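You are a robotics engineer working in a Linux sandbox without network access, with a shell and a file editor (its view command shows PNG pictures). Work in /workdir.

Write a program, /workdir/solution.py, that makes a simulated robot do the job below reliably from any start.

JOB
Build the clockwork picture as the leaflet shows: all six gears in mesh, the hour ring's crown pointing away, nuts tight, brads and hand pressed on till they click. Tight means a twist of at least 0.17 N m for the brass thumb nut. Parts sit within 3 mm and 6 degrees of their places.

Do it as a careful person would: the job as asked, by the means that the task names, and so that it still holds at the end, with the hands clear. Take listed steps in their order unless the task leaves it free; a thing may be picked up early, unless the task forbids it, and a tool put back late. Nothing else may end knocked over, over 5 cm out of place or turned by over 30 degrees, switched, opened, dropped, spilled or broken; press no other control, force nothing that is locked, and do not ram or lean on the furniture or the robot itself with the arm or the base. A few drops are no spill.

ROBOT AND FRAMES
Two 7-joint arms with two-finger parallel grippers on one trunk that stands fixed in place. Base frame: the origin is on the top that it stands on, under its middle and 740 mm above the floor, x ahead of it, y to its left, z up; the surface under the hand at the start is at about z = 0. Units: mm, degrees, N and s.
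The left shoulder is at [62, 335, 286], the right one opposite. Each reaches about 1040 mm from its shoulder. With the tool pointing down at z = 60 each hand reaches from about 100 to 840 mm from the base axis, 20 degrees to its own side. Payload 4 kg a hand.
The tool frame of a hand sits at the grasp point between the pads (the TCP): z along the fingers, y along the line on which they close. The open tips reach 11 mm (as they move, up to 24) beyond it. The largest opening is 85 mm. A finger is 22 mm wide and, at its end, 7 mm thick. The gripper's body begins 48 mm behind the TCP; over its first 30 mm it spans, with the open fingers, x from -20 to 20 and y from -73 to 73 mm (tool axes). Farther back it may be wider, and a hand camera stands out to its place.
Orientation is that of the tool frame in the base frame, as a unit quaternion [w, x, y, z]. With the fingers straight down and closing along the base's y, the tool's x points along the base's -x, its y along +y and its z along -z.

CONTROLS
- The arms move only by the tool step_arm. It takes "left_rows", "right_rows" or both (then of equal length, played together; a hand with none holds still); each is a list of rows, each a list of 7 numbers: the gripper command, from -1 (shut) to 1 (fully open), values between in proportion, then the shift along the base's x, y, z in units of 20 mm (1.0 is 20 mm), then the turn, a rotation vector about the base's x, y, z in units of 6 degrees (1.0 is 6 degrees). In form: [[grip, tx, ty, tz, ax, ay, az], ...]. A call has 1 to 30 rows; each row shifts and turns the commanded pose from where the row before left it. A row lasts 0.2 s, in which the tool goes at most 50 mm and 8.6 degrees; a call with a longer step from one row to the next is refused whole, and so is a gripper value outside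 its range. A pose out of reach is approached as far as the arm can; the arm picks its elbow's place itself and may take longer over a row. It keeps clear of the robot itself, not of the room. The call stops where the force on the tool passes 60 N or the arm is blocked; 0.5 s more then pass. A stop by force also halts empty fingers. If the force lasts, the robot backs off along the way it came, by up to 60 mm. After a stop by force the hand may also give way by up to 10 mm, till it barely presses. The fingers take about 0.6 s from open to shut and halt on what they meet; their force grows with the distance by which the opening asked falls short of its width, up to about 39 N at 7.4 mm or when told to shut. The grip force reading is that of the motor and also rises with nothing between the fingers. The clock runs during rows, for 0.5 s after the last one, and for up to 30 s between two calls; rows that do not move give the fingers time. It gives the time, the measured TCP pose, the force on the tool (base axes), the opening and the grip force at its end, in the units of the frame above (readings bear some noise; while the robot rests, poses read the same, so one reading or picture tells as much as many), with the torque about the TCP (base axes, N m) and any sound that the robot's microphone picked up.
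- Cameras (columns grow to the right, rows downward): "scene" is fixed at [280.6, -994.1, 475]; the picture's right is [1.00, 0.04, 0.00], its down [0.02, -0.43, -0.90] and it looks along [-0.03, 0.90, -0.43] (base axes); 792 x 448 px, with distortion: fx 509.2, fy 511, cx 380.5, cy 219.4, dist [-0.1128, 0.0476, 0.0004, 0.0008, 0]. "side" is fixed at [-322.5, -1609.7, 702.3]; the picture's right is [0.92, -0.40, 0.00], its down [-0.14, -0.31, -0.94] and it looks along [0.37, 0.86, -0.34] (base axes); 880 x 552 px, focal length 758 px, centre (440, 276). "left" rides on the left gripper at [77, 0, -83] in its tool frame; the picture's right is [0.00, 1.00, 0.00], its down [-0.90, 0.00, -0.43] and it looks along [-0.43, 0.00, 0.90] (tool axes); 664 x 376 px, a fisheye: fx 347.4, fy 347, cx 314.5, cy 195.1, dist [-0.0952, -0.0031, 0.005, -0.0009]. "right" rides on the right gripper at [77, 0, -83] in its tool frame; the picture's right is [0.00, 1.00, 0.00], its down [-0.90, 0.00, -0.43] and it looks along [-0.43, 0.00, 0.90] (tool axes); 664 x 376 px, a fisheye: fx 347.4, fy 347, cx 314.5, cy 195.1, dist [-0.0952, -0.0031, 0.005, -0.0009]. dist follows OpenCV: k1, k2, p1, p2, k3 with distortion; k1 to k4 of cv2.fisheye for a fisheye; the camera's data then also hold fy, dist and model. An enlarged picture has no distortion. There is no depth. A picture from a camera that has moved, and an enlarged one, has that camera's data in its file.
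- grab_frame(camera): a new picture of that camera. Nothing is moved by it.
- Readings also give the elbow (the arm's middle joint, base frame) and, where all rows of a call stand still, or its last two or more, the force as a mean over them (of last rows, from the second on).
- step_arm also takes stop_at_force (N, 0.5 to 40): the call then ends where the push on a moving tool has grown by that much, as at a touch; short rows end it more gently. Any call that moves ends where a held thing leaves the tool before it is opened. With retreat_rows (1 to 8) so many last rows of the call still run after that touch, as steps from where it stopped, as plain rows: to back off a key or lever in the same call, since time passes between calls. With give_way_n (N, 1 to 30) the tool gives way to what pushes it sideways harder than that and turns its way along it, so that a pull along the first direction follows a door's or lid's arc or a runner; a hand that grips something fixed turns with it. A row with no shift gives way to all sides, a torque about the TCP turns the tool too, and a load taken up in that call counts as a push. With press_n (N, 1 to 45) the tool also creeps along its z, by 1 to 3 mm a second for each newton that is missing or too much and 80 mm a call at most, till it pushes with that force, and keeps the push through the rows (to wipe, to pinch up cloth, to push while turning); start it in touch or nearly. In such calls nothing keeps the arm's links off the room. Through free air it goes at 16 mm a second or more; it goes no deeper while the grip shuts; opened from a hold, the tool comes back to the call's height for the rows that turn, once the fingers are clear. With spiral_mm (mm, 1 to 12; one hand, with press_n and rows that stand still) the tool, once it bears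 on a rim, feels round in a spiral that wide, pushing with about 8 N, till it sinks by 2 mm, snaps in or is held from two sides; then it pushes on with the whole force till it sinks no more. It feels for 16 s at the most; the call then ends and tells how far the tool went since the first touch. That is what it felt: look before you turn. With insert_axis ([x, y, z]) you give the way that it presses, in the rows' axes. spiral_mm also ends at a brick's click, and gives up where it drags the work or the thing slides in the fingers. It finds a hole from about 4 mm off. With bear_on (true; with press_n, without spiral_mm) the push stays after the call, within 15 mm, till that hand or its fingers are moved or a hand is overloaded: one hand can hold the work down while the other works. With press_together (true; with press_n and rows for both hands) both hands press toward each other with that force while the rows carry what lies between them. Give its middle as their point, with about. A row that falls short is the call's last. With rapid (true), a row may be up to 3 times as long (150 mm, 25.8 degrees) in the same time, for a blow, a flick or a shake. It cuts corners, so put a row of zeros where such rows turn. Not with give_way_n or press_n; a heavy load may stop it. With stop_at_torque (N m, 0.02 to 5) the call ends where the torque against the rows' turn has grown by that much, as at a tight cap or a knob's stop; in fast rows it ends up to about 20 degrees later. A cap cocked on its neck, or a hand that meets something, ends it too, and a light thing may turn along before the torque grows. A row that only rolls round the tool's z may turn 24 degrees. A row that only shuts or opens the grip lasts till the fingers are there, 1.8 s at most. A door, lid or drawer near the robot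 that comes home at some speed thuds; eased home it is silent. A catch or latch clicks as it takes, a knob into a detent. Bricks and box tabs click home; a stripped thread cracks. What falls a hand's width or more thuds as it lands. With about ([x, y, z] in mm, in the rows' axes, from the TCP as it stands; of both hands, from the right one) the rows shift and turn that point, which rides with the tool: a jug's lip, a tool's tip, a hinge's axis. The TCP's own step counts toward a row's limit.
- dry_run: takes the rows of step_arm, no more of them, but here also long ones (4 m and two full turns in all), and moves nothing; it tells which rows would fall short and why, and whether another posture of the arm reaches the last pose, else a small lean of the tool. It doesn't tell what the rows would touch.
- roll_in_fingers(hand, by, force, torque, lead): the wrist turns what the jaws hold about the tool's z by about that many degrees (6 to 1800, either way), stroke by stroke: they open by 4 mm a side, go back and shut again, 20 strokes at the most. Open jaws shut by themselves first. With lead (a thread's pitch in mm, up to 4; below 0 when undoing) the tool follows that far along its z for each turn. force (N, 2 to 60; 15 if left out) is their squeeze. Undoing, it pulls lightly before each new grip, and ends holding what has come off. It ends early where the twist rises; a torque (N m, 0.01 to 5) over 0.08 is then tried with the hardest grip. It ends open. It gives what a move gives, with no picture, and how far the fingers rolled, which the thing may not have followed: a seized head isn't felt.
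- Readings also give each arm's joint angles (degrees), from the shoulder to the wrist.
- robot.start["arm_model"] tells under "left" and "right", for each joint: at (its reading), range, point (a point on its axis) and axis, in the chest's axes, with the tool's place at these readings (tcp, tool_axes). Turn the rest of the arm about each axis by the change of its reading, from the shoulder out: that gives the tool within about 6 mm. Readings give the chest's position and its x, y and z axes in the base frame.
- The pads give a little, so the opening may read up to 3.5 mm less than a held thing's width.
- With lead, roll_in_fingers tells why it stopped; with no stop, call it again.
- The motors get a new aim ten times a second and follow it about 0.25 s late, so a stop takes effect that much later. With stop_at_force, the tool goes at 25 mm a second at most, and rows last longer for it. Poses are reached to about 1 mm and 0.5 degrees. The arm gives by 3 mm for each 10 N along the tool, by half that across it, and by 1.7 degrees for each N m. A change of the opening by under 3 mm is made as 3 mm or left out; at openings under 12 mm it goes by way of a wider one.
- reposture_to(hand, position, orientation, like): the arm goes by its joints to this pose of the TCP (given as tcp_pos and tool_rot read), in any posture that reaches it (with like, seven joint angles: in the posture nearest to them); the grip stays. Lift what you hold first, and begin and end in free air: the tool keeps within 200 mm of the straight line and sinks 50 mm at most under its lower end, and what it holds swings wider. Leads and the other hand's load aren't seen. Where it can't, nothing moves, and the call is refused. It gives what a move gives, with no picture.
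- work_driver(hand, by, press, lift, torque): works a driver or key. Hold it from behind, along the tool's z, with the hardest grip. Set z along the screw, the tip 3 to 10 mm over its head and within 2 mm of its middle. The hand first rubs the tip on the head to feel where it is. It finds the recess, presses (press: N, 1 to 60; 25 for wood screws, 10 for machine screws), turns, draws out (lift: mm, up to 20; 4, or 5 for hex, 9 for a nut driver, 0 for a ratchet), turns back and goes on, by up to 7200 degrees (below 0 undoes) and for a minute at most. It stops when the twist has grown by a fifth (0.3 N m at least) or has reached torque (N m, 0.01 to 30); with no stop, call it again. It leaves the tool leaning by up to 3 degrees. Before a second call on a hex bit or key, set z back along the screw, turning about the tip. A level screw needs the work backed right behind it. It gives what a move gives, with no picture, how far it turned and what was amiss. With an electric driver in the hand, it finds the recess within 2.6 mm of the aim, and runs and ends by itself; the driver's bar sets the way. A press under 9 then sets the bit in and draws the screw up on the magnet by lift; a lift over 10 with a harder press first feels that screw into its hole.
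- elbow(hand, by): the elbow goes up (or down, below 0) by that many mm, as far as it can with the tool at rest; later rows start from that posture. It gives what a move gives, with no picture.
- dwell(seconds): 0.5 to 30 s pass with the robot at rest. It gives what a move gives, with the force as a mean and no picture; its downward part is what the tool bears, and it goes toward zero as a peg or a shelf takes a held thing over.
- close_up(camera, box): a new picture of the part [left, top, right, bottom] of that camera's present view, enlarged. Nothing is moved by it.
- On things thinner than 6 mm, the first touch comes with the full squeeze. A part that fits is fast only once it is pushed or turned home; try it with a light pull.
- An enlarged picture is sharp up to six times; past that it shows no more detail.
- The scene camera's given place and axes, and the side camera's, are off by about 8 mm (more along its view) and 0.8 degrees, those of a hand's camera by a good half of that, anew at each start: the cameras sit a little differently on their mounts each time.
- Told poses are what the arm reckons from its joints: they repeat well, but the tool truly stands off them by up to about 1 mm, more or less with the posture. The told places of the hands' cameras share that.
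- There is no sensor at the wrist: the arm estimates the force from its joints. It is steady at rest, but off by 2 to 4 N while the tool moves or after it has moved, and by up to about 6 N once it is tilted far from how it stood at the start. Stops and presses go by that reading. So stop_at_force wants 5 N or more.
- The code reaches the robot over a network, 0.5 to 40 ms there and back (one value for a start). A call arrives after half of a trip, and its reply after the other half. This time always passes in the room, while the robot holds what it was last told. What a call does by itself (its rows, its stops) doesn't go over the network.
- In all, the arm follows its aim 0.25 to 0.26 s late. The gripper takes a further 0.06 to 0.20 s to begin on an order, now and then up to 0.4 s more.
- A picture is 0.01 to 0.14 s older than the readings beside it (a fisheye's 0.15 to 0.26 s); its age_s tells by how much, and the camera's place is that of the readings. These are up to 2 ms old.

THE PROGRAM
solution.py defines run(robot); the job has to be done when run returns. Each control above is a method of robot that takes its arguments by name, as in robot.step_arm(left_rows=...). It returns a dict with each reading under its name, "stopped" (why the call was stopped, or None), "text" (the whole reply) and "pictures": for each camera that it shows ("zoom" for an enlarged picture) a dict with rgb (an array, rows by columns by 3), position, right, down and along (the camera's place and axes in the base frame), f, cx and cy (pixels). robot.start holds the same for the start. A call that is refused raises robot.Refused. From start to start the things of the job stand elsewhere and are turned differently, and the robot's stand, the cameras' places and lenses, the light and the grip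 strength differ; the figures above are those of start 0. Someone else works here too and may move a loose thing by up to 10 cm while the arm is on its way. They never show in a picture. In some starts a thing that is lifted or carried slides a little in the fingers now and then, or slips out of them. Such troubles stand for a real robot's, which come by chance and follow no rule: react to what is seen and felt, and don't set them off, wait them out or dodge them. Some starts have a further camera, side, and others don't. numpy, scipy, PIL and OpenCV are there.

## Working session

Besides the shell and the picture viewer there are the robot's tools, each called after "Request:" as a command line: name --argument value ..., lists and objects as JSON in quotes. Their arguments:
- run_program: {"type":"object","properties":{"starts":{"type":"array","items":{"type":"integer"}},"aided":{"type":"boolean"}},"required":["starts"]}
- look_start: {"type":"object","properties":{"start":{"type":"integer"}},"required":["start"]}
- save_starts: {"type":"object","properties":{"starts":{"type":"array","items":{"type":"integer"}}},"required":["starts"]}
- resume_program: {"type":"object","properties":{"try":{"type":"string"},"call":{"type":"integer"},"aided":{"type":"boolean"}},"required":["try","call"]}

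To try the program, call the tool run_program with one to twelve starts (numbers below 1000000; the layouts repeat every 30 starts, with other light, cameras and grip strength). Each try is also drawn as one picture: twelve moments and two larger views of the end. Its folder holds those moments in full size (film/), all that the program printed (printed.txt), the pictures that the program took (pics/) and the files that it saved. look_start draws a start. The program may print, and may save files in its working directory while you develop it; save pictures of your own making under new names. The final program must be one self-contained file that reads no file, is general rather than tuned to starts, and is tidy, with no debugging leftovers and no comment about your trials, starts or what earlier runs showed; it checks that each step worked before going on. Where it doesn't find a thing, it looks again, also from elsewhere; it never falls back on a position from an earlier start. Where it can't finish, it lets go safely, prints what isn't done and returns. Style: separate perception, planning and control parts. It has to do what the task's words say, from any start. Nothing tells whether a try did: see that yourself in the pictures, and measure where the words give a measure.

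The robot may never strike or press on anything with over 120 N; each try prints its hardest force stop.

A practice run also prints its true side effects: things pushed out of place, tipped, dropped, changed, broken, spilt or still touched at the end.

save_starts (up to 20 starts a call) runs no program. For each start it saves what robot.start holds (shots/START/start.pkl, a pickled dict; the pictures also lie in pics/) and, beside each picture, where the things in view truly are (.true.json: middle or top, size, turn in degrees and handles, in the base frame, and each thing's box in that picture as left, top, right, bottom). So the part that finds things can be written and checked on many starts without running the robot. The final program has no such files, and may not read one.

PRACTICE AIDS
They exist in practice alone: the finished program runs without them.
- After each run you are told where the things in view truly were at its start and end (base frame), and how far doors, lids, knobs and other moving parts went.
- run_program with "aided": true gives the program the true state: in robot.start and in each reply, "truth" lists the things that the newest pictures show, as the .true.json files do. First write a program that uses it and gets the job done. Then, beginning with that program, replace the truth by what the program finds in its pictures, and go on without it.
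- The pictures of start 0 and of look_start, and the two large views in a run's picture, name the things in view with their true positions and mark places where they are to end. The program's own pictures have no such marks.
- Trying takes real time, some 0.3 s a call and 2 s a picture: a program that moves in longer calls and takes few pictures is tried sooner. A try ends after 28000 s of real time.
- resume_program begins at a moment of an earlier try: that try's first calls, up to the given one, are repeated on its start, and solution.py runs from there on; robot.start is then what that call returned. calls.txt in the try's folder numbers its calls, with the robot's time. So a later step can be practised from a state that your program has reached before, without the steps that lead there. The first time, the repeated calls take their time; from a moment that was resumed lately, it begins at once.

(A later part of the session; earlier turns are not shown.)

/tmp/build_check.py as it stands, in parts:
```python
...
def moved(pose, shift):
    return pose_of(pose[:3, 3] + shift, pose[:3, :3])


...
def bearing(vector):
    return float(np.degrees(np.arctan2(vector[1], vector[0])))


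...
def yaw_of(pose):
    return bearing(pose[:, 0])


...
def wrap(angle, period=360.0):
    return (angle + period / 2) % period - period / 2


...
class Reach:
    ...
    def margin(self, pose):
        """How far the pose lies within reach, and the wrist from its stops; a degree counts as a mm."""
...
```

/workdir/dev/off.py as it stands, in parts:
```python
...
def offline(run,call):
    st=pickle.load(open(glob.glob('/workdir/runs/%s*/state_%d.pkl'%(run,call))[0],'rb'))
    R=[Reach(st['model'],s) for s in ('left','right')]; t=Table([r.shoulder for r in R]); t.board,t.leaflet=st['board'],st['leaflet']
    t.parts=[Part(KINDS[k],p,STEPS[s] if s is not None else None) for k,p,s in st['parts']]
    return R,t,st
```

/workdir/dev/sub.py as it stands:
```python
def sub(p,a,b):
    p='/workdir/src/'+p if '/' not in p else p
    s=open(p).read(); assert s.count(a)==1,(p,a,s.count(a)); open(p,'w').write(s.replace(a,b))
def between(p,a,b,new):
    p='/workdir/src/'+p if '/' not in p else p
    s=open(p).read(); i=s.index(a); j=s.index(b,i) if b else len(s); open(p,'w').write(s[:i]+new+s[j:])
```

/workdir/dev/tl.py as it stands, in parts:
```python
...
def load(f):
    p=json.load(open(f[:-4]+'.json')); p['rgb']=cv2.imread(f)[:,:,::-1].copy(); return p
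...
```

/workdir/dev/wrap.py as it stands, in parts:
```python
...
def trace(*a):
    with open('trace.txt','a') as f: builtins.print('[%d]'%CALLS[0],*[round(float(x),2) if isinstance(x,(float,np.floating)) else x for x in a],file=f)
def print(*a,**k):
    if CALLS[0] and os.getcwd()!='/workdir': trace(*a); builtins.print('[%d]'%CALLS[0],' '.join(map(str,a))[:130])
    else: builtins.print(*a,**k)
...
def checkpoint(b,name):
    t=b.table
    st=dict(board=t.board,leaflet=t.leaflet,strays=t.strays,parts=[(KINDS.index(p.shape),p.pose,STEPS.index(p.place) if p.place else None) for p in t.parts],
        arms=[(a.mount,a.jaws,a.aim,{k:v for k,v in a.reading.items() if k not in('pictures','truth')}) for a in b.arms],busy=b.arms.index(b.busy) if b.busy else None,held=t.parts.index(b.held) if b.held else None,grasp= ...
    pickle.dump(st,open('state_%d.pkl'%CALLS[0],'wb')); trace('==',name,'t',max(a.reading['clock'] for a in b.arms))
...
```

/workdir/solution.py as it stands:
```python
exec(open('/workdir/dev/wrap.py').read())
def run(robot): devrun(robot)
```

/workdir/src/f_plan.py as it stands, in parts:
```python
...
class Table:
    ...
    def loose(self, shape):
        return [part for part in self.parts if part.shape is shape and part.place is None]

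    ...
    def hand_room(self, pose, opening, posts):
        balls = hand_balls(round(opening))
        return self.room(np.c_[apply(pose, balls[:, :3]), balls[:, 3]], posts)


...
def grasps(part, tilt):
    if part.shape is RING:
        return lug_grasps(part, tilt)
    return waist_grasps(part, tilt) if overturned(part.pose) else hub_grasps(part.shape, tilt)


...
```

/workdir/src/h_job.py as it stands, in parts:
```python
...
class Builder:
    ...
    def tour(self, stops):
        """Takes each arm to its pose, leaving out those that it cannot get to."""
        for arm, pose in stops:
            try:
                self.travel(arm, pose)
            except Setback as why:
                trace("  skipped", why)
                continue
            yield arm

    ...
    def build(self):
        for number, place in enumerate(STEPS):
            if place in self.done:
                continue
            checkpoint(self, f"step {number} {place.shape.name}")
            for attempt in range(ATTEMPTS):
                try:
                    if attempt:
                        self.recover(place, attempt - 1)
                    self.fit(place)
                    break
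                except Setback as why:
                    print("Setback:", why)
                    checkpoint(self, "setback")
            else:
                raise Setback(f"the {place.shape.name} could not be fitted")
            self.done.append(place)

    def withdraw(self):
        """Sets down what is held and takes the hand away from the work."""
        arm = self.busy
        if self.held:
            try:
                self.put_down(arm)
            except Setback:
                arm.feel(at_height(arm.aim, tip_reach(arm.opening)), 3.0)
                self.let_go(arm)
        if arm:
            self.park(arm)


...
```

View /workdir/runs/029_start34/film.png

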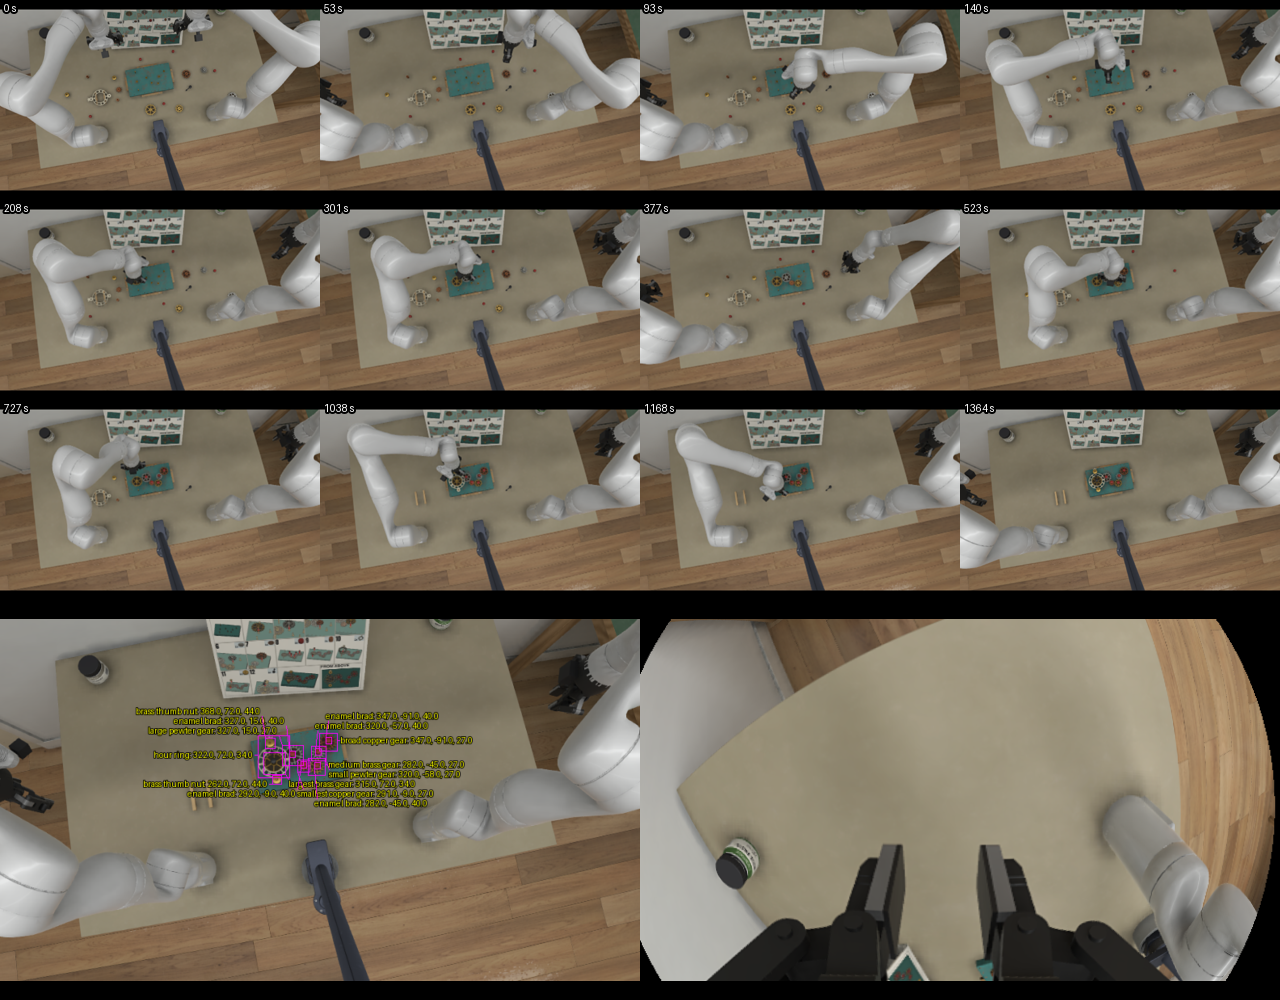

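```bash
cd /workdir && awk -F'[][]' '$2>=136 && $2<=160' runs/029_start34/trace.txt | cut -c1-220; echo; awk -F'[][]' '$2>=274 && $2<=300' runs/029_start35/trace.txt | cut -c1-220
```

```text
[139]   lies large pewter gear left [ 196.85 -301.85   -0.01    0.03    0.02  104.28] 0.95 0.95 [-77.7  645.88  56.1   22.7    0.  ]
[141]     feel [-0.35 -0.35  1.41] [0.4, -1.9, -0.7] None
[142]   opening 0.0 [-0.35 -0.35  1.41]
[143] Setback: the fingers missed the large pewter gear
[143] == setback t 262.8
[146]   lies large pewter gear left [ 204.65 -311.43   -0.01    0.03    0.02  113.48] 0.03 0.03 [-77.76 646.57  56.09  62.04   0.03]
[149]       fits large pewter gear [(0, -149, 0, 0.95, 0.92), (13, -105, 3, 0.49, 0.49), (17, -126, 4, 0.48, 0.48), (174, -106, 14, 0.44, 0.44)]
[149]     blob [ 244.43 -342.78] 29.76 large pewter gear [ 246.89 -339.28   -0.07    0.     -0.     -0.27]
[149] Setback: the large pewter gear was not where it had been
[149] == setback t 270.6
[151]   lies large pewter gear left [ 247.03 -339.4    -0.18   -0.01    0.04   -0.21] 0.95 0.95 [ -74.39  694.92   56.03 -105.88    0.  ]
[153]     feel [-0.23  0.2   1.58] [-0.3, -1.4, -1.2] None
[154]   opening 16.1 [-0.23  0.1   1.58]
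[155]   held [-0.16 -0.23 33.48] [ 0.07  0.37  0.05 -0.02 -0.06  0.07] 0.95 0.64
[158]   board [314.45  -0.44  17.24  -0.05   0.     0.38]
[159]   held [-0.09  0.15 33.53] [-0.26 -0.28 -0.04 -0.07 -0.14  0.09] 0.93 0.61

[274]   seat [ 0.06 -0.2  -0.14  0.3   0.12 -0.19] 0.97 0.97
[274] == step 9 enamel brad t 464.1
[277]   lies enamel brad left [580.77 272.18   0.02  -0.    -0.01  -3.44] 0.94 0.94 [ -6.4  525.19  50.59  42.35  -0.01]
[279]     feel [-0.27  0.13  1.08] [-2.2, 1.3, 0.2] None
[280]   opening 0.0 [-0.27  0.13  1.08]
[281] Setback: the fingers missed the enamel brad
[281] == setback t 479.6
[285]   lies enamel brad left [569.92 285.48   0.02  -0.    -0.01   4.06] 0.0 0.0 [  -6.35  523.94   50.62 -127.1     0.  ]
[288]     blob [601.11 221.  ] 92.34 None None
[289]       fits enamel brad [(0, -135, 0, 0.93, 0.93), (180, 59, 11, 0.53, 0.53), (87, -133, 8, 0.51, 0.51), (94, 144, 8, 0.39, 0.39)]
[289]     blob [540. 329.] 11.18 enamel brad [538.53 328.89  -0.     0.    -0.    -2.63]
[290]     blob [711. 597.] 83.73 None None
[290] Setback: the enamel brad was not where it had been
[290] == setback t 497.4
[292]   lies enamel brad left [538.08 329.36   0.    -0.    -0.01  -2.57] 0.93 0.93 [ -0.15 478.5   50.6   57.52  -0.01]
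[294]     feel [-0.18 -0.36 -0.5 ] [-1.8, -1.0, 0.0] None
[295]   opening 15.9 [-0.08 -0.36 -0.4 ]
[296]   held [ 0.32 -0.08 26.  ] [-0.11 -0.02 -0.02  0.    0.07 -0.05] 0.93 0.65
[300]   board [315.69   0.19  17.68   0.    -0.07  -0.07]
```

```bash
cd /workdir && for s in 6 34 35 37 38 39; do echo "== $s"; sed -n '/step 13 hour/,/step 14/p' runs/029_start$s/trace.txt | cut -c1-200; done
```

```text
== 6
[371] == step 13 hour ring t 657.1
[373]   lies hour ring right [264.82 294.98   8.79   0.16  -0.21  89.8 ] 0.81 0.81 [ 70.25 603.62  52.81  19.99  -0.12]
[375]     feel [-0.21  0.16 -0.2 ] [-1.8, -0.1, -0.1] None
[376]   opening 20.0 [-0.01  0.16  0.9 ]
[377]   held [57.32 -0.1  20.67] [-0.04 -0.08  0.16 -0.01 -0.02  0.01] 0.81 0.73
[380]   board [314.75  -0.02  17.97  -0.02   0.09  -0.05]
[381]   held [57.28 -0.18 20.83] [-0.01 -0.05 -0.35  0.01  0.31  0.12] 0.81 0.73
[383]     feel [-0.43  0.5   4.94] [-0.8, 1.1, 0.0] stopped in row 19 (right hand): the force on the tool changed by as mu
[384]   spiral -0.86 [-0.83 -1.9 ] stopped in row 2 (right hand): it sank and bears again, or is held from two sides; the commanded pose is now the measured one
[384]   short -0.86
[387]   board [313.86  -0.49  17.75  -0.02   0.08   0.08]
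[388]   seat [ 0.52 -0.73 -0.   -0.14 -0.45  0.21] 0.74 0.74
[388] == step 14 brass thumb nut t 691.7
== 34
[420] == step 13 hour ring t 774.1
[422]   lies hour ring right [266.24 294.39   9.19   0.02  -0.04  89.66] 0.85 0.84 [ 70.25 602.84  52.9   20.13   0.  ]
[424]     feel [ 0.    0.21 -0.61] [-1.0, 0.4, 1.0] None
[425]   opening 19.9 [ 0.    0.21 -0.61]
[426]   held [57.2   0.26 19.36] [ 0.05 -0.24  0.18 -0.03 -0.12 -0.19] 0.87 0.73
[429]   board [314.91  -0.92  18.17  -0.1    0.05  -0.13]
[430]   held [57.26  0.02 19.54] [ 0.07  0.2   0.15 -0.05  0.14 -0.02] 0.88 0.73
[432]     feel [-0.21  0.49  5.41] [0.0, 1.3, 1.3] stopped in row 20 (right hand): the force on the tool changed by as mu
[433]   spiral -0.99 [ 2.49 -1.31] stopped in row 2 (right hand): it sank and bears again, or is held from two sides; the commanded pose is now the measured one
[433]   short -0.99
[436]   board [315.81  -1.62  18.15  -0.12   0.05  -0.33]
[437]   seat [ 0.76 -0.59  0.19 -0.12 -0.22  0.24] 0.79 0.76
[437] == step 14 brass thumb nut t 809.1
== 35
[395] == step 13 hour ring t 696.7
[397]   lies hour ring right [265.63 295.24   9.23  -0.05  -0.05  89.94] 0.78 0.78 [ 70.06 603.47  52.89  19.85  -0.02]
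[399]     feel [0.25 0.17 1.07] [0.3, 1.8, -0.4] None
[400]   opening 20.0 [0.25 0.27 1.27]
[401]   held [57.27 -0.3  20.89] [-0.02 -0.38 -0.02 -0.05  0.22 -0.81] 0.81 0.73
[404]   board [314.58  -0.59  17.85  -0.05  -0.07   0.16]
[405]   held [57.25 -0.68 20.88] [-0.1   0.25 -0.35 -0.06  0.78  0.18] 0.82 0.74
[407]     feel [0.51 0.52 0.97] [0.0, 1.6, 0.5] None
[407]   short -0.03
[410]   board [314.71  -0.4   17.7   -0.06  -0.06   0.15]
[411]   seat [ 0.59  0.72  0.11  0.18 -0.77 -0.06] 0.71 0.71
[411] == step 14 brass thumb nut t 721.9
== 37
[417] == step 13 hour ring t 776.4
[419]   lies hour ring left [264.74  94.57   9.06  -0.03  -0.06  90.43] 0.82 0.82 [-54.87 357.44  52.85 144.7    0.05]
[421]     feel [ 0.03 -0.49  0.77] [1.9, 0.9, 1.5] None
[422]   opening 20.2 [ 0.03 -0.49  0.87]
[423]   held [58.06  0.01 20.4 ] [ 0.47  0.22  0.11 -0.07 -0.07  0.12] 0.89 0.76
[426]   board [ 314.43 -198.96   18.15   -0.13   -0.04   -0.  ]
[427]   held [58.53  0.23 20.51] [ 0.25 -0.16  0.16  0.07  0.22  0.05] 0.81 0.7
[429]     feel [-0.08  0.44  0.36] [-0.2, 1.2, 3.0] None
[429]   short -0.64
[432]   board [ 314.53 -198.96   17.99   -0.11   -0.05   -0.01]
[433]   seat [-0.14  0.52  0.03  0.03 -0.63  0.11] 0.81 0.81
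[433] == step 14 brass thumb nut t 802.1
== 38
[380] == step 13 hour ring t 698.6
[382]   lies hour ring left [265.12 195.19   9.17  -0.    -0.08  89.85] 0.85 0.78 [-43.16 282.11  52.87 133.09  -0.04]
[384]     feel [-0.35 -0.08 -0.06] [0.1, -1.7, 2.1] None
[385]   opening 20.0 [-0.35 -0.08  0.04]
[386]   held [57.53  0.35 19.89] [ 0.14 -0.27 -0.14 -0.01  0.13  0.08] 0.89 0.73
[389]   board [315.39 -99.24  18.25  -0.02  -0.05  -0.29]
[390]   held [57.68  0.08 19.75] [ 0.04  0.1   0.18 -0.05  0.19  0.01] 0.86 0.71
[392]     feel [-0.28  0.06  0.69] [-0.3, 0.0, 0.7] None
[392]   short -0.31
[395]   board [315.08 -99.24  18.25  -0.02  -0.06  -0.29]
[396]   seat [-0.08  0.11  0.41  0.23  0.02 -0.3 ] 0.78 0.71
[396] == step 14 brass thumb nut t 723.6
== 39
[358] == step 13 hour ring t 633.8
[360]   lies hour ring right [269.36 396.59   9.25   0.04  -0.23  83.07] 0.81 0.81 [ 71.97 632.43  45.75  10.55 -12.11]
[362]     feel [-0.06 -0.13 -0.38] [1.1, 1.0, 2.1] None
[363]   opening 20.0 [ 0.04 -0.13 -0.28]
[366]   board [315.59 100.02  17.86  -0.    -0.01   0.07]
[367]   held [55.85  0.19 31.47] [-0.64 -0.61  0.19  0.12  0.13 -0.1 ] 0.86 0.82
[369]     feel [0.05 0.66 0.75] [1.6, 1.3, 5.5] None
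[369]   short -0.25
[372]   board [315.65  99.98  17.74  -0.    -0.03   0.05]
[373]   seat [ 0.25  0.51 -0.09  0.29 -0.47 -0.05] 0.81 0.81
[373] == step 14 brass thumb nut t 659.3
```

```bash
cd /workdir; for s in 6 34 35 37 38 39; do echo "== $s"; sed -n '/step 11 copper/,/step 13/p' runs/029_start$s/trace.txt | grep -E "step|held|board|feel|spiral|short|seat" | cut -c1-130 | tail -12; done
```

```text
== 6
[342] == step 12 copper spacer t 603.5
[347]     feel [-0.43  0.49 -0.1 ] [-1.5, 0.1, -0.3] None
[352]     feel [-0.12  0.85  1.67] [-0.8, 0.4, 3.5] None
[358]     feel [ 0.08 -0.07  0.05] [-2.0, -0.9, 0.4] None
[360]   held [-0.17 -0.13 28.03] [ 0.02 -0.13  0.05 -0.01  0.03 -0.01] 1.0 0.75
[363]   board [314.63  -0.16  17.82   0.01   0.06  -0.01]
[364]   held [-0.15 -0.26 28.08] [-0.72  0.17  0.13  0.02 -0.01  0.  ] 1.0 0.75
[367]     feel [-0.13  0.16  0.8 ] [-2.4, 0.2, 3.9] None
[367]   short -0.2
[370]   board [314.66  -0.02  18.15  -0.02   0.09  -0.09]
[371]   seat [-0.04  0.24  0.24 -0.13  0.21  0.65] 0.82 0.79
[371] == step 13 hour ring t 657.1
== 34
[402]   seat [ 0.23  0.24  0.68  0.22  0.19 -1.17] 0.82 0.81
[402] == step 12 copper spacer t 738.8
[407]     feel [-0.23 -0.45  0.83] [-1.1, 1.9, 0.7] None
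[409]   held [-0.23 -0.45 28.81] [-0.29  0.36  0.01 -0.01  0.06 -0.01] 1.0 0.74
[412]   board [314.85  -0.53  18.47  -0.09   0.04  -0.37]
[413]   held [-0.52 -0.08 28.82] [-0.1   0.1   0.04 -0.02 -0.03 -0.  ] 1.0 0.74
[415]     feel [-0.45  0.35 19.34] [-0.8, -0.3, 1.1] stopped in row 19 (right hand): the force on the tool changed by as mu
[416]   spiral -0.76 [-0.35 -1.55] stopped in row 2 (right hand): it sank and bears again, or is held from two sides; the commande
[416]   short -0.76
[419]   board [314.62  -1.11  18.09  -0.14   0.06  -0.15]
[420]   seat [-0.38 -0.43  0.13  0.07  0.23  0.03] 0.83 0.78
[420] == step 13 hour ring t 774.1
== 35
[370]     feel [-0.08  0.29  1.  ] [-0.6, 2.1, -1.2] None
[375]     feel [-0.2   0.61  2.07] [-0.5, 1.3, 4.3] None
[382]     feel [0.17 0.43 0.53] [0.3, 2.2, -0.2] None
[384]   held [-0.46  0.3  28.51] [-0.41 -0.3   0.04 -0.02  0.05  0.  ] 1.0 0.75
[387]   board [315.04   0.49  17.73  -0.04  -0.08  -0.01]
[388]   held [-0.87 -0.   28.55] [0.05 0.21 0.71 0.   0.07 0.  ] 1.0 0.75
[390]     feel [-0.24 -0.27 19.54] [-0.3, 2.7, 0.0] stopped in row 19 (right hand): the force on the tool changed by as mu
[391]   spiral -0.46 [-0.74 -1.67] stopped in row 2 (right hand): it sank and bears again, or is held from two sides; the commande
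[391]   short -0.46
[394]   board [315.12  -0.13  17.98  -0.04  -0.1    0.15]
[395]   seat [ 0.07 -0.4   0.18 -0.1   0.3  -0.56] 0.82 0.78
[395] == step 13 hour ring t 696.7
== 37
[392]     feel [-0.07  0.24 -0.39] [-1.4, 0.8, 0.2] None
[397]     feel [0.13 0.65 1.96] [0.4, 2.1, 2.1] None
[403]     feel [0.26 0.04 0.05] [-0.5, 1.1, 0.1] None
[405]   held [ 0.47 -0.05 27.93] [-0.2  -0.24 -0.03  0.    0.01 -0.  ] 1.0 0.75
[409]   board [ 315.55 -200.14   17.92   -0.12   -0.04   -0.07]
[410]   held [ 0.27 -0.29 27.9 ] [ 0.42  0.27  0.38 -0.02  0.19  0.01] 1.0 0.72
[412]     feel [ 0.26 -0.09 19.48] [0.2, 1.7, 0.2] stopped in row 19 (left hand): the force on the tool changed by as muc
[413]   spiral -0.22 [-1.94  1.61] stopped in row 2 (left hand): it sank and bears again, or is held from two sides; the commanded
[413]   short -0.22
[416]   board [ 314.46 -198.89   17.9    -0.08   -0.05   -0.04]
[417]   seat [ 0.38 -0.25  0.43  0.17 -0.05 -1.4 ] 0.81 0.75
[417] == step 13 hour ring t 776.4
== 38
[361]   seat [ 0.38  0.02 -0.39  0.02 -0.01  3.14] 0.84 0.79
[361] == step 12 copper spacer t 659.8
[366]     feel [-0.16 -0.37 -0.24] [-1.5, -0.8, 1.4] None
[368]   held [-0.16  0.46 27.73] [-0.29 -0.6  -0.04 -0.01  0.04 -0.  ] 0.99 0.73
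[372]   board [ 315.25 -100.19   18.32   -0.01   -0.06   -0.12]
[373]   held [-0.45 -0.14 27.69] [ 0.41  0.23  0.04 -0.01  0.12 -0.  ] 1.0 0.72
[375]     feel [ 0.45 -0.6  19.53] [0.3, -0.2, 3.7] stopped in row 18 (left hand): the force on the tool changed by as muc
[376]   spiral -0.57 [-0.05  1.5 ] stopped in row 2 (left hand): it sank and bears again, or is held from two sides; the commanded
[376]   short -0.57
[379]   board [315.27 -99.26  18.11  -0.    -0.08  -0.27]
[380]   seat [ 0.09 -0.54  0.47 -0.05 -0.18  0.89] 0.82 0.78
[380] == step 13 hour ring t 698.6
== 39
[338]   board [315.54  99.32  17.59   0.02   0.04   0.06]
[339]   seat [-0.13  0.51 -0.24 -0.1  -0.04 -1.39] 0.82 0.76
[339] == step 12 copper spacer t 597.4
[344]     feel [ 0.31 -0.12 -0.15] [-0.4, -0.2, 3.8] None
[346]   held [ 0.29  0.29 27.72] [ 0.3  -0.3   0.02 -0.02  0.03  0.  ] 1.0 0.74
[350]   board [315.53  99.9   17.95   0.06  -0.03   0.08]
[351]   held [ 0.6  -0.01 27.74] [ 0.07 -0.37  0.35  0.01  0.11 -0.  ] 1.0 0.75
[354]     feel [ 0.1  -0.18  0.51] [1.4, -0.3, 5.4] None
[354]   short -0.49
[357]   board [315.65  99.66  17.68   0.04  -0.     0.06]
[358]   seat [-0.13  0.1  -0.47 -0.1  -0.05 -5.71] 0.83 0.8
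[358] == step 13 hour ring t 633.8
```

```bash
cd /workdir && cat dev/build.py && python - <<'EOF'
exec(open('/workdir/dev/sub.py').read())
sub('h_job.py','''            except Setback as why:
                trace("  skipped", why)
                continue
''','''            except Setback:
                trace("  skipped", sys.exc_info()[1])
                continue
''')
sub('h_job.py','''        for number, place in enumerate(STEPS):
            if place in self.done:
                continue
            checkpoint(self, f"step {number} {place.shape.name}")
''','''        for place in STEPS[len(self.done):]:
            checkpoint(self, f"step {len(self.done)} {place.shape.name}")
''')
EOF
python dev/build.py && grep -nE "trace|keep\(|checkpoint|six\(|sys\.|truth|open\(" solution.py; python -m pyflakes solution.py 2>/dev/null | head; python -c "
import ast;ast.parse(open('/workdir/solution.py').read());print('ok')"; cp -r src dev/src_v030
```

```text
"""Concatenates src/ into a self-contained solution.py without the development lines."""
import glob,re,sys
lines=[]
for f in sorted(glob.glob('/workdir/src/*.py')):
    text=open(f).read().strip('\n')
    lines+=[l for l in text.split('\n') if not re.match(r'\s*(trace|keep|checkpoint)\(',l)]+['','']
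text='\n'.join(lines).rstrip('\n')+'\n'
compile(text,'solution.py','exec')
out=sys.argv[1] if len(sys.argv)>1 else '/workdir/solution.py'
open(out,'w').write(text)
print(len(text.split('\n')),'lines; long:',[i+1 for i,l in enumerate(text.split('\n')) if len(l)>120], re.findall(r'trace|keep\(|checkpoint|six\(|DEBUG',text))
1813 lines; long: [] []
ok
```

Request:
run_program --starts '[30,31,32,33]'

```text
start 30: the program ran to its end; ended at 1278 s after 490 calls; force stops 0; side effects: none; picture: runs/030_start30/film.png
truly, at the start (base frame, mm): largest brass gear middle [491.0, 263.0, 14.0], turned -48.0 degrees; large pewter gear middle [414.0, -395.0, 7.0], turned -113.0 degrees; smallest copper gear middle [270.0, 344.0, 7.0], turned -70.0 degrees; medium brass gear middle [321.0, -429.0, 7.0], turned -7.0 degrees; small pewter gear middle [483.0, -475.0, 7.0], turned -10.0 degrees; broad copper gear middle [124.0, -430.0, 7.0], turned -154.0 degrees; copper spacer middle [365.0, 150.0, 7.0], turned -83.0 degrees; copper spacer middle [390.0, 238.0, 7.0], turned -120.0 degrees; hour ring middle [268.0, 202.0, 12.0], turned -1.0 degrees; enamel brad middle [243.0, -365.0, 6.0], turned -154.0 degrees; enamel brad middle [107.0, -207.0, 6.0], turned -25.0 degrees; enamel brad middle [300.0, -287.0, 6.0], turned -11.0 degrees; enamel brad middle [195.0, -236.0, 6.0], turned -177.0 degrees; enamel brad middle [419.0, 89.0, 6.0], turned -128.0 degrees; brass thumb nut middle [154.0, -18.0, 7.0], turned -128.0 degrees; brass thumb nut middle [128.0, 163.0, 7.0], turned 22.0 degrees
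truly, at the end (base frame, mm): largest brass gear middle [315.0, -29.0, 34.0], turned 18.0 degrees; large pewter gear middle [327.0, -85.0, 27.0], turned 65.0 degrees; smallest copper gear middle [292.0, -110.0, 27.0], turned -144.0 degrees; medium brass gear middle [283.0, -145.0, 27.0], turned 116.0 degrees; small pewter gear middle [321.0, -157.0, 27.0], turned 140.0 degrees; broad copper gear middle [347.0, -191.0, 27.0], turned 152.0 degrees; copper spacer middle [262.0, -29.0, 25.0], turned 53.0 degrees; copper spacer middle [367.0, -28.0, 25.0], turned 1.0 degrees; hour ring middle [321.0, -28.0, 34.0], turned -90.0 degrees; enamel brad middle [347.0, -191.0, 40.0], turned -45.0 degrees; enamel brad middle [292.0, -110.0, 40.0], turned -149.0 degrees; enamel brad middle [320.0, -158.0, 40.0], turned 105.0 degrees; enamel brad middle [282.0, -146.0, 40.0], turned 150.0 degrees; enamel brad middle [327.0, -85.0, 40.0], turned -45.0 degrees; brass thumb nut middle [367.0, -28.0, 44.0], turned -152.0 degrees; brass thumb nut middle [261.0, -29.0, 44.0], turned -17.0 degrees
Setback: the fingers missed the large pewter gear
Setback: the large pewter gear was not where it had been
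The clockwork picture is built.

start 31: the program ran to its end; ended at 1251 s after 484 calls; force stops 0; side effects: none; picture: runs/030_start31/film.png
truly, at the start (base frame, mm): largest brass gear middle [428.0, 315.0, 14.0], turned -140.0 degrees; large pewter gear middle [582.0, -130.0, 7.0], turned 47.0 degrees; smallest copper gear middle [279.0, 269.0, 7.0], turned -83.0 degrees; medium brass gear middle [389.0, -339.0, 7.0], turned -51.0 degrees; small pewter gear middle [256.0, -272.0, 7.0], turned 90.0 degrees; broad copper gear middle [327.0, -115.0, 7.0], turned -92.0 degrees; copper spacer middle [117.0, 224.0, 7.0], turned 29.0 degrees; copper spacer middle [421.0, 499.0, 7.0], turned 176.0 degrees; hour ring middle [257.0, 406.0, 12.0], turned -11.0 degrees; enamel brad middle [475.0, -15.0, 6.0], turned 158.0 degrees; enamel brad middle [228.0, -394.0, 6.0], turned -7.0 degrees; enamel brad middle [251.0, -109.0, 6.0], turned -120.0 degrees; enamel brad middle [224.0, -64.0, 6.0], turned -168.0 degrees; enamel brad middle [351.0, 404.0, 6.0], turned -12.0 degrees; brass thumb nut middle [126.0, 137.0, 7.0], turned -127.0 degrees; brass thumb nut middle [403.0, 425.0, 7.0], turned 59.0 degrees
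truly, at the end (base frame, mm): largest brass gear middle [314.0, 173.0, 34.0], turned -89.0 degrees; large pewter gear middle [327.0, 116.0, 27.0], turned -174.0 degrees; smallest copper gear middle [292.0, 91.0, 27.0], turned -110.0 degrees; medium brass gear middle [282.0, 55.0, 27.0], turned -113.0 degrees; small pewter gear middle [320.0, 43.0, 27.0], turned -162.0 degrees; broad copper gear middle [348.0, 10.0, 27.0], turned 21.0 degrees; copper spacer middle [261.0, 172.0, 25.0], turned 46.0 degrees; copper spacer middle [367.0, 172.0, 25.0], turned -105.0 degrees; hour ring middle [320.0, 172.0, 34.0], turned -90.0 degrees; enamel brad middle [320.0, 43.0, 40.0], turned -90.0 degrees; enamel brad middle [347.0, 10.0, 40.0], turned 106.0 degrees; enamel brad middle [292.0, 91.0, 40.0], turned 91.0 degrees; enamel brad middle [327.0, 116.0, 40.0], turned 166.0 degrees; enamel brad middle [282.0, 55.0, 40.0], turned -14.0 degrees; brass thumb nut middle [261.0, 172.0, 44.0], turned 92.0 degrees; brass thumb nut middle [367.0, 173.0, 44.0], turned 120.0 degrees
Setback: the large pewter gear has moved
Setback: the medium brass gear has moved
Setback: the right arm did not get there: stopped in row 4 (right hand): the held thing left the tool; the commanded pose is now the measured one
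Setback: the enamel brad has moved
The clockwork picture is built.

start 32: the program ran to its end; ended at 1333 s after 516 calls; force stops 0; side effects: none; picture: runs/030_start32/film.png
truly, at the start (base frame, mm): largest brass gear middle [315.0, 161.0, 14.0], turned -93.0 degrees; large pewter gear middle [63.0, -510.0, 7.0], turned 103.0 degrees; smallest copper gear middle [491.0, 229.0, 7.0], turned 167.0 degrees; medium brass gear middle [125.0, -12.0, 7.0], turned -110.0 degrees; small pewter gear middle [302.0, -362.0, 7.0], turned -75.0 degrees; broad copper gear middle [393.0, -456.0, 7.0], turned 180.0 degrees; copper spacer middle [189.0, 74.0, 7.0], turned -156.0 degrees; copper spacer middle [73.0, 101.0, 7.0], turned -109.0 degrees; hour ring middle [215.0, 202.0, 12.0], turned 0.0 degrees; enamel brad middle [158.0, -133.0, 6.0], turned -118.0 degrees; enamel brad middle [201.0, -429.0, 6.0], turned 125.0 degrees; enamel brad middle [182.0, -270.0, 6.0], turned 54.0 degrees; enamel brad middle [224.0, -388.0, 6.0], turned 157.0 degrees; enamel brad middle [218.0, 323.0, 6.0], turned 105.0 degrees; brass thumb nut middle [305.0, 269.0, 7.0], turned 99.0 degrees; brass thumb nut middle [421.0, 300.0, 7.0], turned -98.0 degrees
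truly, at the end (base frame, mm): largest brass gear middle [265.0, -28.0, 34.0], turned 1.0 degrees; large pewter gear middle [278.0, -85.0, 27.0], turned -155.0 degrees; smallest copper gear middle [242.0, -110.0, 27.0], turned -108.0 degrees; medium brass gear middle [233.0, -146.0, 27.0], turned -141.0 degrees; small pewter gear middle [271.0, -158.0, 27.0], turned 51.0 degrees; broad copper gear middle [298.0, -192.0, 27.0], turned -72.0 degrees; copper spacer middle [318.0, -29.0, 25.0], turned -111.0 degrees; copper spacer middle [212.0, -28.0, 25.0], turned -120.0 degrees; hour ring middle [272.0, -28.0, 34.0], turned -90.0 degrees; enamel brad middle [233.0, -145.0, 40.0], turned -15.0 degrees; enamel brad middle [298.0, -191.0, 40.0], turned -135.0 degrees; enamel brad middle [277.0, -85.0, 40.0], turned 30.0 degrees; enamel brad middle [271.0, -158.0, 40.0], turned -104.0 degrees; enamel brad middle [242.0, -110.0, 40.0], turned 75.0 degrees; brass thumb nut middle [212.0, -29.0, 44.0], turned 57.0 degrees; brass thumb nut middle [318.0, -28.0, 44.0], turned -136.0 degrees
The clockwork picture is built.

start 33: the program ran to its end; ended at 1503 s after 577 calls; force stops 0; side effects: none; picture: runs/030_start33/film.png
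truly, at the start (base frame, mm): largest brass gear middle [360.0, 576.0, 14.0], turned -99.0 degrees; large pewter gear middle [208.0, -110.0, 7.0], turned -30.0 degrees; smallest copper gear middle [148.0, 310.0, 7.0], turned 157.0 degrees; medium brass gear middle [29.0, -151.0, 7.0], turned 118.0 degrees; small pewter gear middle [171.0, -280.0, 7.0], turned -78.0 degrees; broad copper gear middle [304.0, -103.0, 7.0], turned -27.0 degrees; copper spacer middle [278.0, 338.0, 7.0], turned -31.0 degrees; copper spacer middle [98.0, 402.0, 7.0], turned -4.0 degrees; hour ring middle [219.0, 451.0, 12.0], turned 2.0 degrees; enamel brad middle [279.0, -178.0, 6.0], turned -165.0 degrees; enamel brad middle [498.0, -51.0, 6.0], turned 175.0 degrees; enamel brad middle [46.0, -242.0, 6.0], turned -48.0 degrees; enamel brad middle [148.0, 22.0, 6.0], turned -15.0 degrees; enamel brad middle [325.0, 434.0, 6.0], turned 163.0 degrees; brass thumb nut middle [115.0, 137.0, 7.0], turned -94.0 degrees; brass thumb nut middle [390.0, 466.0, 7.0], turned -165.0 degrees
truly, at the end (base frame, mm): largest brass gear middle [265.0, 222.0, 34.0], turned -138.0 degrees; large pewter gear middle [278.0, 165.0, 27.0], turned -1.0 degrees; smallest copper gear middle [242.0, 141.0, 27.0], turned -63.0 degrees; medium brass gear middle [233.0, 105.0, 27.0], turned 111.0 degrees; small pewter gear middle [271.0, 92.0, 27.0], turned -94.0 degrees; broad copper gear middle [298.0, 59.0, 27.0], turned 126.0 degrees; copper spacer middle [318.0, 222.0, 25.0], turned 166.0 degrees; copper spacer middle [212.0, 221.0, 25.0], turned 27.0 degrees; hour ring middle [272.0, 222.0, 34.0], turned -90.0 degrees; enamel brad middle [233.0, 105.0, 40.0], turned -75.0 degrees; enamel brad middle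 [298.0, 59.0, 40.0], turned -105.0 degrees; enamel brad middle [271.0, 93.0, 40.0], turned 59.0 degrees; enamel brad middle [277.0, 165.0, 40.0], turned -45.0 degrees; enamel brad middle [242.0, 141.0, 40.0], turned -180.0 degrees; brass thumb nut middle [212.0, 222.0, 44.0], turned 137.0 degrees; brass thumb nut middle [318.0, 222.0, 44.0], turned -117.0 degrees
Setback: the fingers missed the enamel brad
Setback: the enamel brad was not where it had been
Setback: the right arm did not get there: stopped in row 6 (right hand): the held thing left the tool; the commanded pose is now the measured one
Setback: the copper spacer was not where it had been
Setback: the clock hand is out of reach
Setback: the clock hand is out of reach
Setback: the clock hand is out of reach
Setback: the clock hand is out of reach
Setback: the clock hand is out of reach
Setback: the clock hand is out of reach
Setback: the clock hand is out of reach
Setback: the clock hand is out of reach
Setback: the clock hand is out of reach
Setback: the clock hand is out of reach
Giving up: the clock hand could not be fitted
Not done: clock hand
```

```bash
cd /workdir; ls runs/030_start33/film; tail -12 runs/030_start33/calls.txt | cut -c1-200; ls runs/030_start33/pics | wc -l; grep -n "clock hand" runs/023_start3/*.txt runs/024_start3/*.txt | cut -c1-220 | head -20
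```

```text
00_0s.png
01_53s.png
02_105s.png
03_177s.png
04_249s.png
05_352s.png
06_487s.png
07_672s.png
08_874s.png
09_1087s.png
10_1274s.png
11_1503s.png
566 1276.5 s step_arm
567 1338.7 s roll_in_fingers
568 1339.8 s step_arm
569 1411.6 s roll_in_fingers
570 1412.7 s step_arm
571 1470.8 s roll_in_fingers
572 1482.4 s roll_in_fingers
573 1493.5 s roll_in_fingers
574 1494.8 s step_arm
575 1494.8 s close_up
576 1494.9 s close_up
577 1502.6 s step_arm
428
runs/023_start3/printed.txt:19:[51]     blob [ 92. -16.] 22.8 clock hand
```

View /workdir/runs/030_start33/film.png

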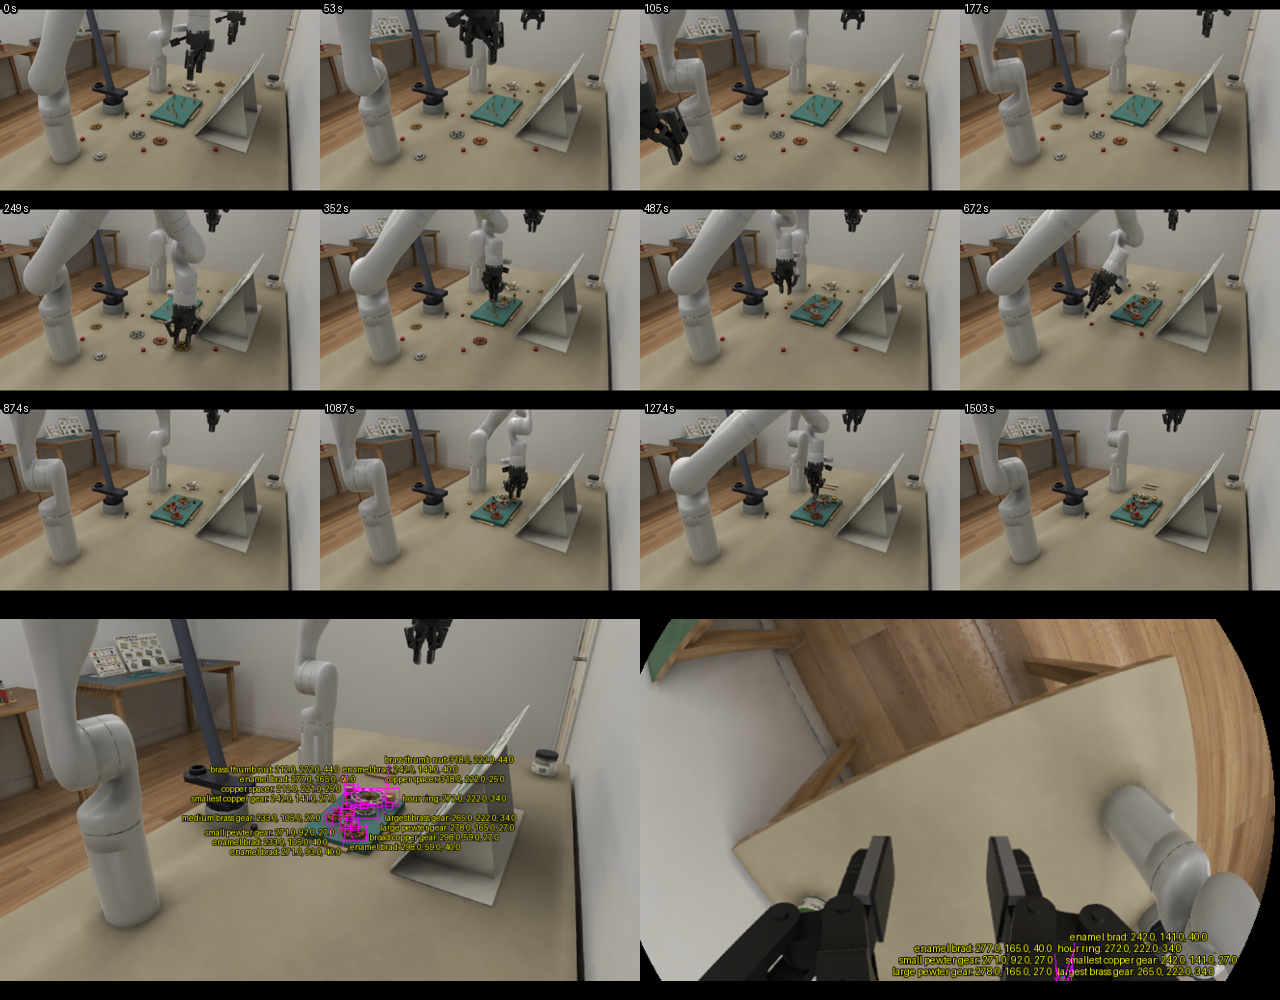

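```bash
cd /workdir && cat dev/off.py; ls runs/024_start3/state* runs/023_start3/state* | head -30; python - <<'EOF'
exec(open('/workdir/dev/tl.py').read())
import pickle
K=list(KIT)
for d in sorted(glob.glob('/workdir/runs/0[2][3-9]_start*')):
    fs=sorted(glob.glob(d+'/state_*.pkl'),key=lambda f:int(f.split('_')[-1][:-4]))
    if not fs: continue
    st=pickle.load(open(fs[0],'rb'))
    for k,p,s in st['parts']:
        if K[k] is HAND: print(d[-12:],p[:2,3],round(yaw_of(p)))
EOF
```

```text
exec(open('/workdir/dev/wrap.py').read())
def offline(run,call):
    st=pickle.load(open(glob.glob('/workdir/runs/%s*/state_%d.pkl'%(run,call))[0],'rb'))
    R=[Reach(st['model'],s) for s in ('left','right')]; t=Table([r.shoulder for r in R]); t.board,t.leaflet=st['board'],st['leaflet']
    t.parts=[Part(KINDS[k],p,STEPS[s] if s is not None else None) for k,p,s in st['parts']]
    return R,t,st
runs/023_start3/state_116.pkl
runs/023_start3/state_146.pkl
runs/023_start3/state_162.pkl
runs/023_start3/state_189.pkl
runs/023_start3/state_207.pkl
runs/023_start3/state_223.pkl
runs/023_start3/state_241.pkl
runs/023_start3/state_262.pkl
runs/023_start3/state_285.pkl
runs/023_start3/state_306.pkl
runs/023_start3/state_340.pkl
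runs/023_start3/state_377.pkl
runs/023_start3/state_406.pkl
runs/023_start3/state_436.pkl
runs/023_start3/state_446.pkl
runs/023_start3/state_449.pkl
runs/023_start3/state_462.pkl
runs/023_start3/state_466.pkl
runs/023_start3/state_477.pkl
runs/023_start3/state_481.pkl
runs/023_start3/state_492.pkl
runs/023_start3/state_496.pkl
runs/024_start3/state_342.pkl
runs/024_start3/state_377.pkl
runs/024_start3/state_405.pkl
runs/024_start3/state_435.pkl
runs/024_start3/state_450.pkl
runs/024_start3/state_475.pkl
runs/024_start3/state_476.pkl
runs/024_start3/state_477.pkl
s/023_start0 [ 174.99 -295.98] 154
s/023_start1 [427.12 -63.12] 159
s/023_start2 [ 345.7 -273.9] -53
s/023_start3 [78.88 -2.12] -67
s/024_start3 [78.88 -2.12] -67
s/025_start4 [ 231.03 -226.09] 120
s/025_start5 [ 340.13 -176.9 ] -47
s/025_start6 [ 534.99 -244.3 ] -143
s/025_start7 [ 314.63 -543.19] 109
s/025_start8 [ 387.78 -326.86] 19
s/025_start9 [ 425.   -283.31] 100
s/027_start4 [ 231.03 -226.09] 120
s/028_start4 [ 180.99 -286.13] 121
/029_start34 [ 229.75 -225.67] 119
/029_start35 [ 341.31 -175.2 ] -47
/029_start37 [ 312.57 -545.35] 109
/029_start38 [ 389.12 -327.14] 19
/029_start39 [ 426.2  -282.72] 100
s/029_start6 [ 535.62 -244.13] -143
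```

View /workdir/runs/030_start33/film/11_1503s.png

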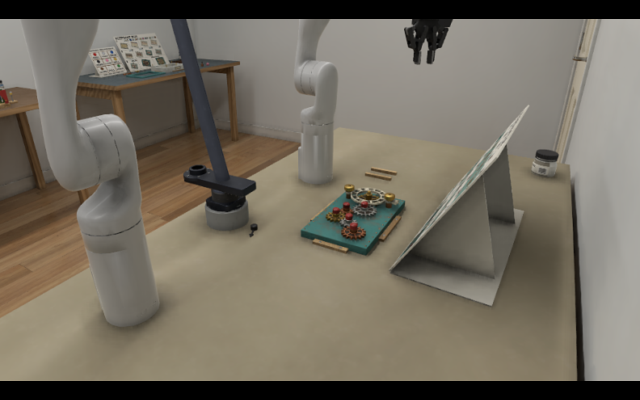

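```bash
cd /workdir && tail -22 runs/024_start3/printed.txt | cut -c1-200; cat > /tmp/q.py <<'EOF'
exec(open('/workdir/dev/off.py').read())
R,t,st=offline('024_start3',450)
p=t.loose(HAND)[0]; print(six(p.pose), st['model']['chest position'], [r.shoulder for r in R])
t.parts=[q for q in t.parts if q.place or q is p]
posts=t.posts(but=p)
for r in R:
  for tilt in (0,20,28,35,42,-20,-28,-35,-42):
    out=[]
    for g in grasps(p,tilt):
        pose=p.pose@g
        out.append((round(wrap(bearing(pose[:,1])-90)),round(min(r.margin(pose),r.margin(moved(pose,UP*HOVER)))),round(t.hand_room(pose,24,posts))))
    print(r.sign,tilt,sorted(out,key=lambda o:-min(o[1],o[2]))[:4])
EOF
python /tmp/q.py
```

```text
left_elbow: [110.2, 713.1, 452.9]
left hand out of reach, approached as far as the arm can: row 1 (row 1: joint 6, 7 at its end (1 is at the shoulder); short by 33.0 mm and 1.0 degrees)
right_tcp_pos: [272.2, -583.4, 334.2]
right_tool_rot: [0.001, -0.413, 0.911, 0.0]
right_wrist_force: [-2.4, 0.2, -2.0]
right_torque: [-0.04, -0.32, 0.25]
right_opening: 28.1
right_finger_force: 0.1
right_joint angles: [-21.8, 2.5, 30.3, 99.2
Setback: the left arm did not get there: out of reach
[483] == setback t 1040.2
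Traceback (most recent call last):
  File "solution.py", line 2, in run
    def run(robot): devrun(robot,('023_start3',340))
                    ~~~~~~^^^^^^^^^^^^^^^^^^^^^^^^^^
  File "<string>", line 45, in devrun
  File "src", line 1510, in build
<run_path>.Setback: the brass thumb nut could not be fitted
[ 78.88  -2.12  -0.01  -0.02  -0.05 -67.44] [0.1, -0.1, 285.9] [array([ 60.1, 329.9, 285.9]), array([  60.1, -330.1,  285.9])]
1.0 0 [(-67, -9, -39), (-57, 1, -39), (-47, 11, -39), (113, 24, -39)]
1.0 20 [(133, 38, -24), (123, 35, -26), (113, 33, -28), (103, 31, -32)]
1.0 28 [(133, 40, -23), (123, 37, -24), (103, 31, -27), (113, 34, -27)]
1.0 35 [(133, 42, -22), (123, 39, -23), (93, 28, -26), (113, 35, -26)]
1.0 42 [(133, 44, -21), (123, 40, -22), (113, 36, -25), (93, 28, -26)]
1.0 -20 [(-47, -9, -24), (-57, -14, -26), (-67, -19, -28), (-77, -23, -32)]
1.0 -28 [(-47, -12, -23), (-57, -16, -24), (-67, -20, -27), (-77, -24, -27)]
1.0 -35 [(-47, -14, -22), (-57, -17, -23), (-67, -21, -26), (-77, -24, -27)]
1.0 -42 [(-47, -15, -21), (-57, -18, -22), (-67, -21, -25), (-77, -24, -27)]
-1.0 0 [(-67, 23, -39), (-57, 23, -39), (-47, 23, -39), (113, -2, -39)]
-1.0 20 [(133, 20, -24), (123, 5, -26), (113, -8, -28), (103, -24, -32)]
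-1.0 28 [(133, 2, -23), (123, -22, -24), (-87, 26, -38), (113, -43, -27)]
-1.0 35 [(133, -7, -22), (-87, 26, -32), (123, -39, -23), (-77, 23, -39)]
-1.0 42 [(133, -9, -21), (-87, 26, -27), (-77, 22, -33), (-67, 18, -42)]
-1.0 -20 [(-47, -14, -24), (-57, -22, -26), (-67, -28, -28), (-77, -26, -32)]
-1.0 -28 [(-57, -22, -24), (-47, -24, -23), (93, -26, -38), (-67, -43, -27)]
-1.0 -35 [(-47, -14, -22), (93, -26, -32), (-57, -39, -23), (103, -22, -39)]
-1.0 -42 [(-47, -23, -21), (93, -26, -27), (103, -22, -33), (113, -19, -42)]
```

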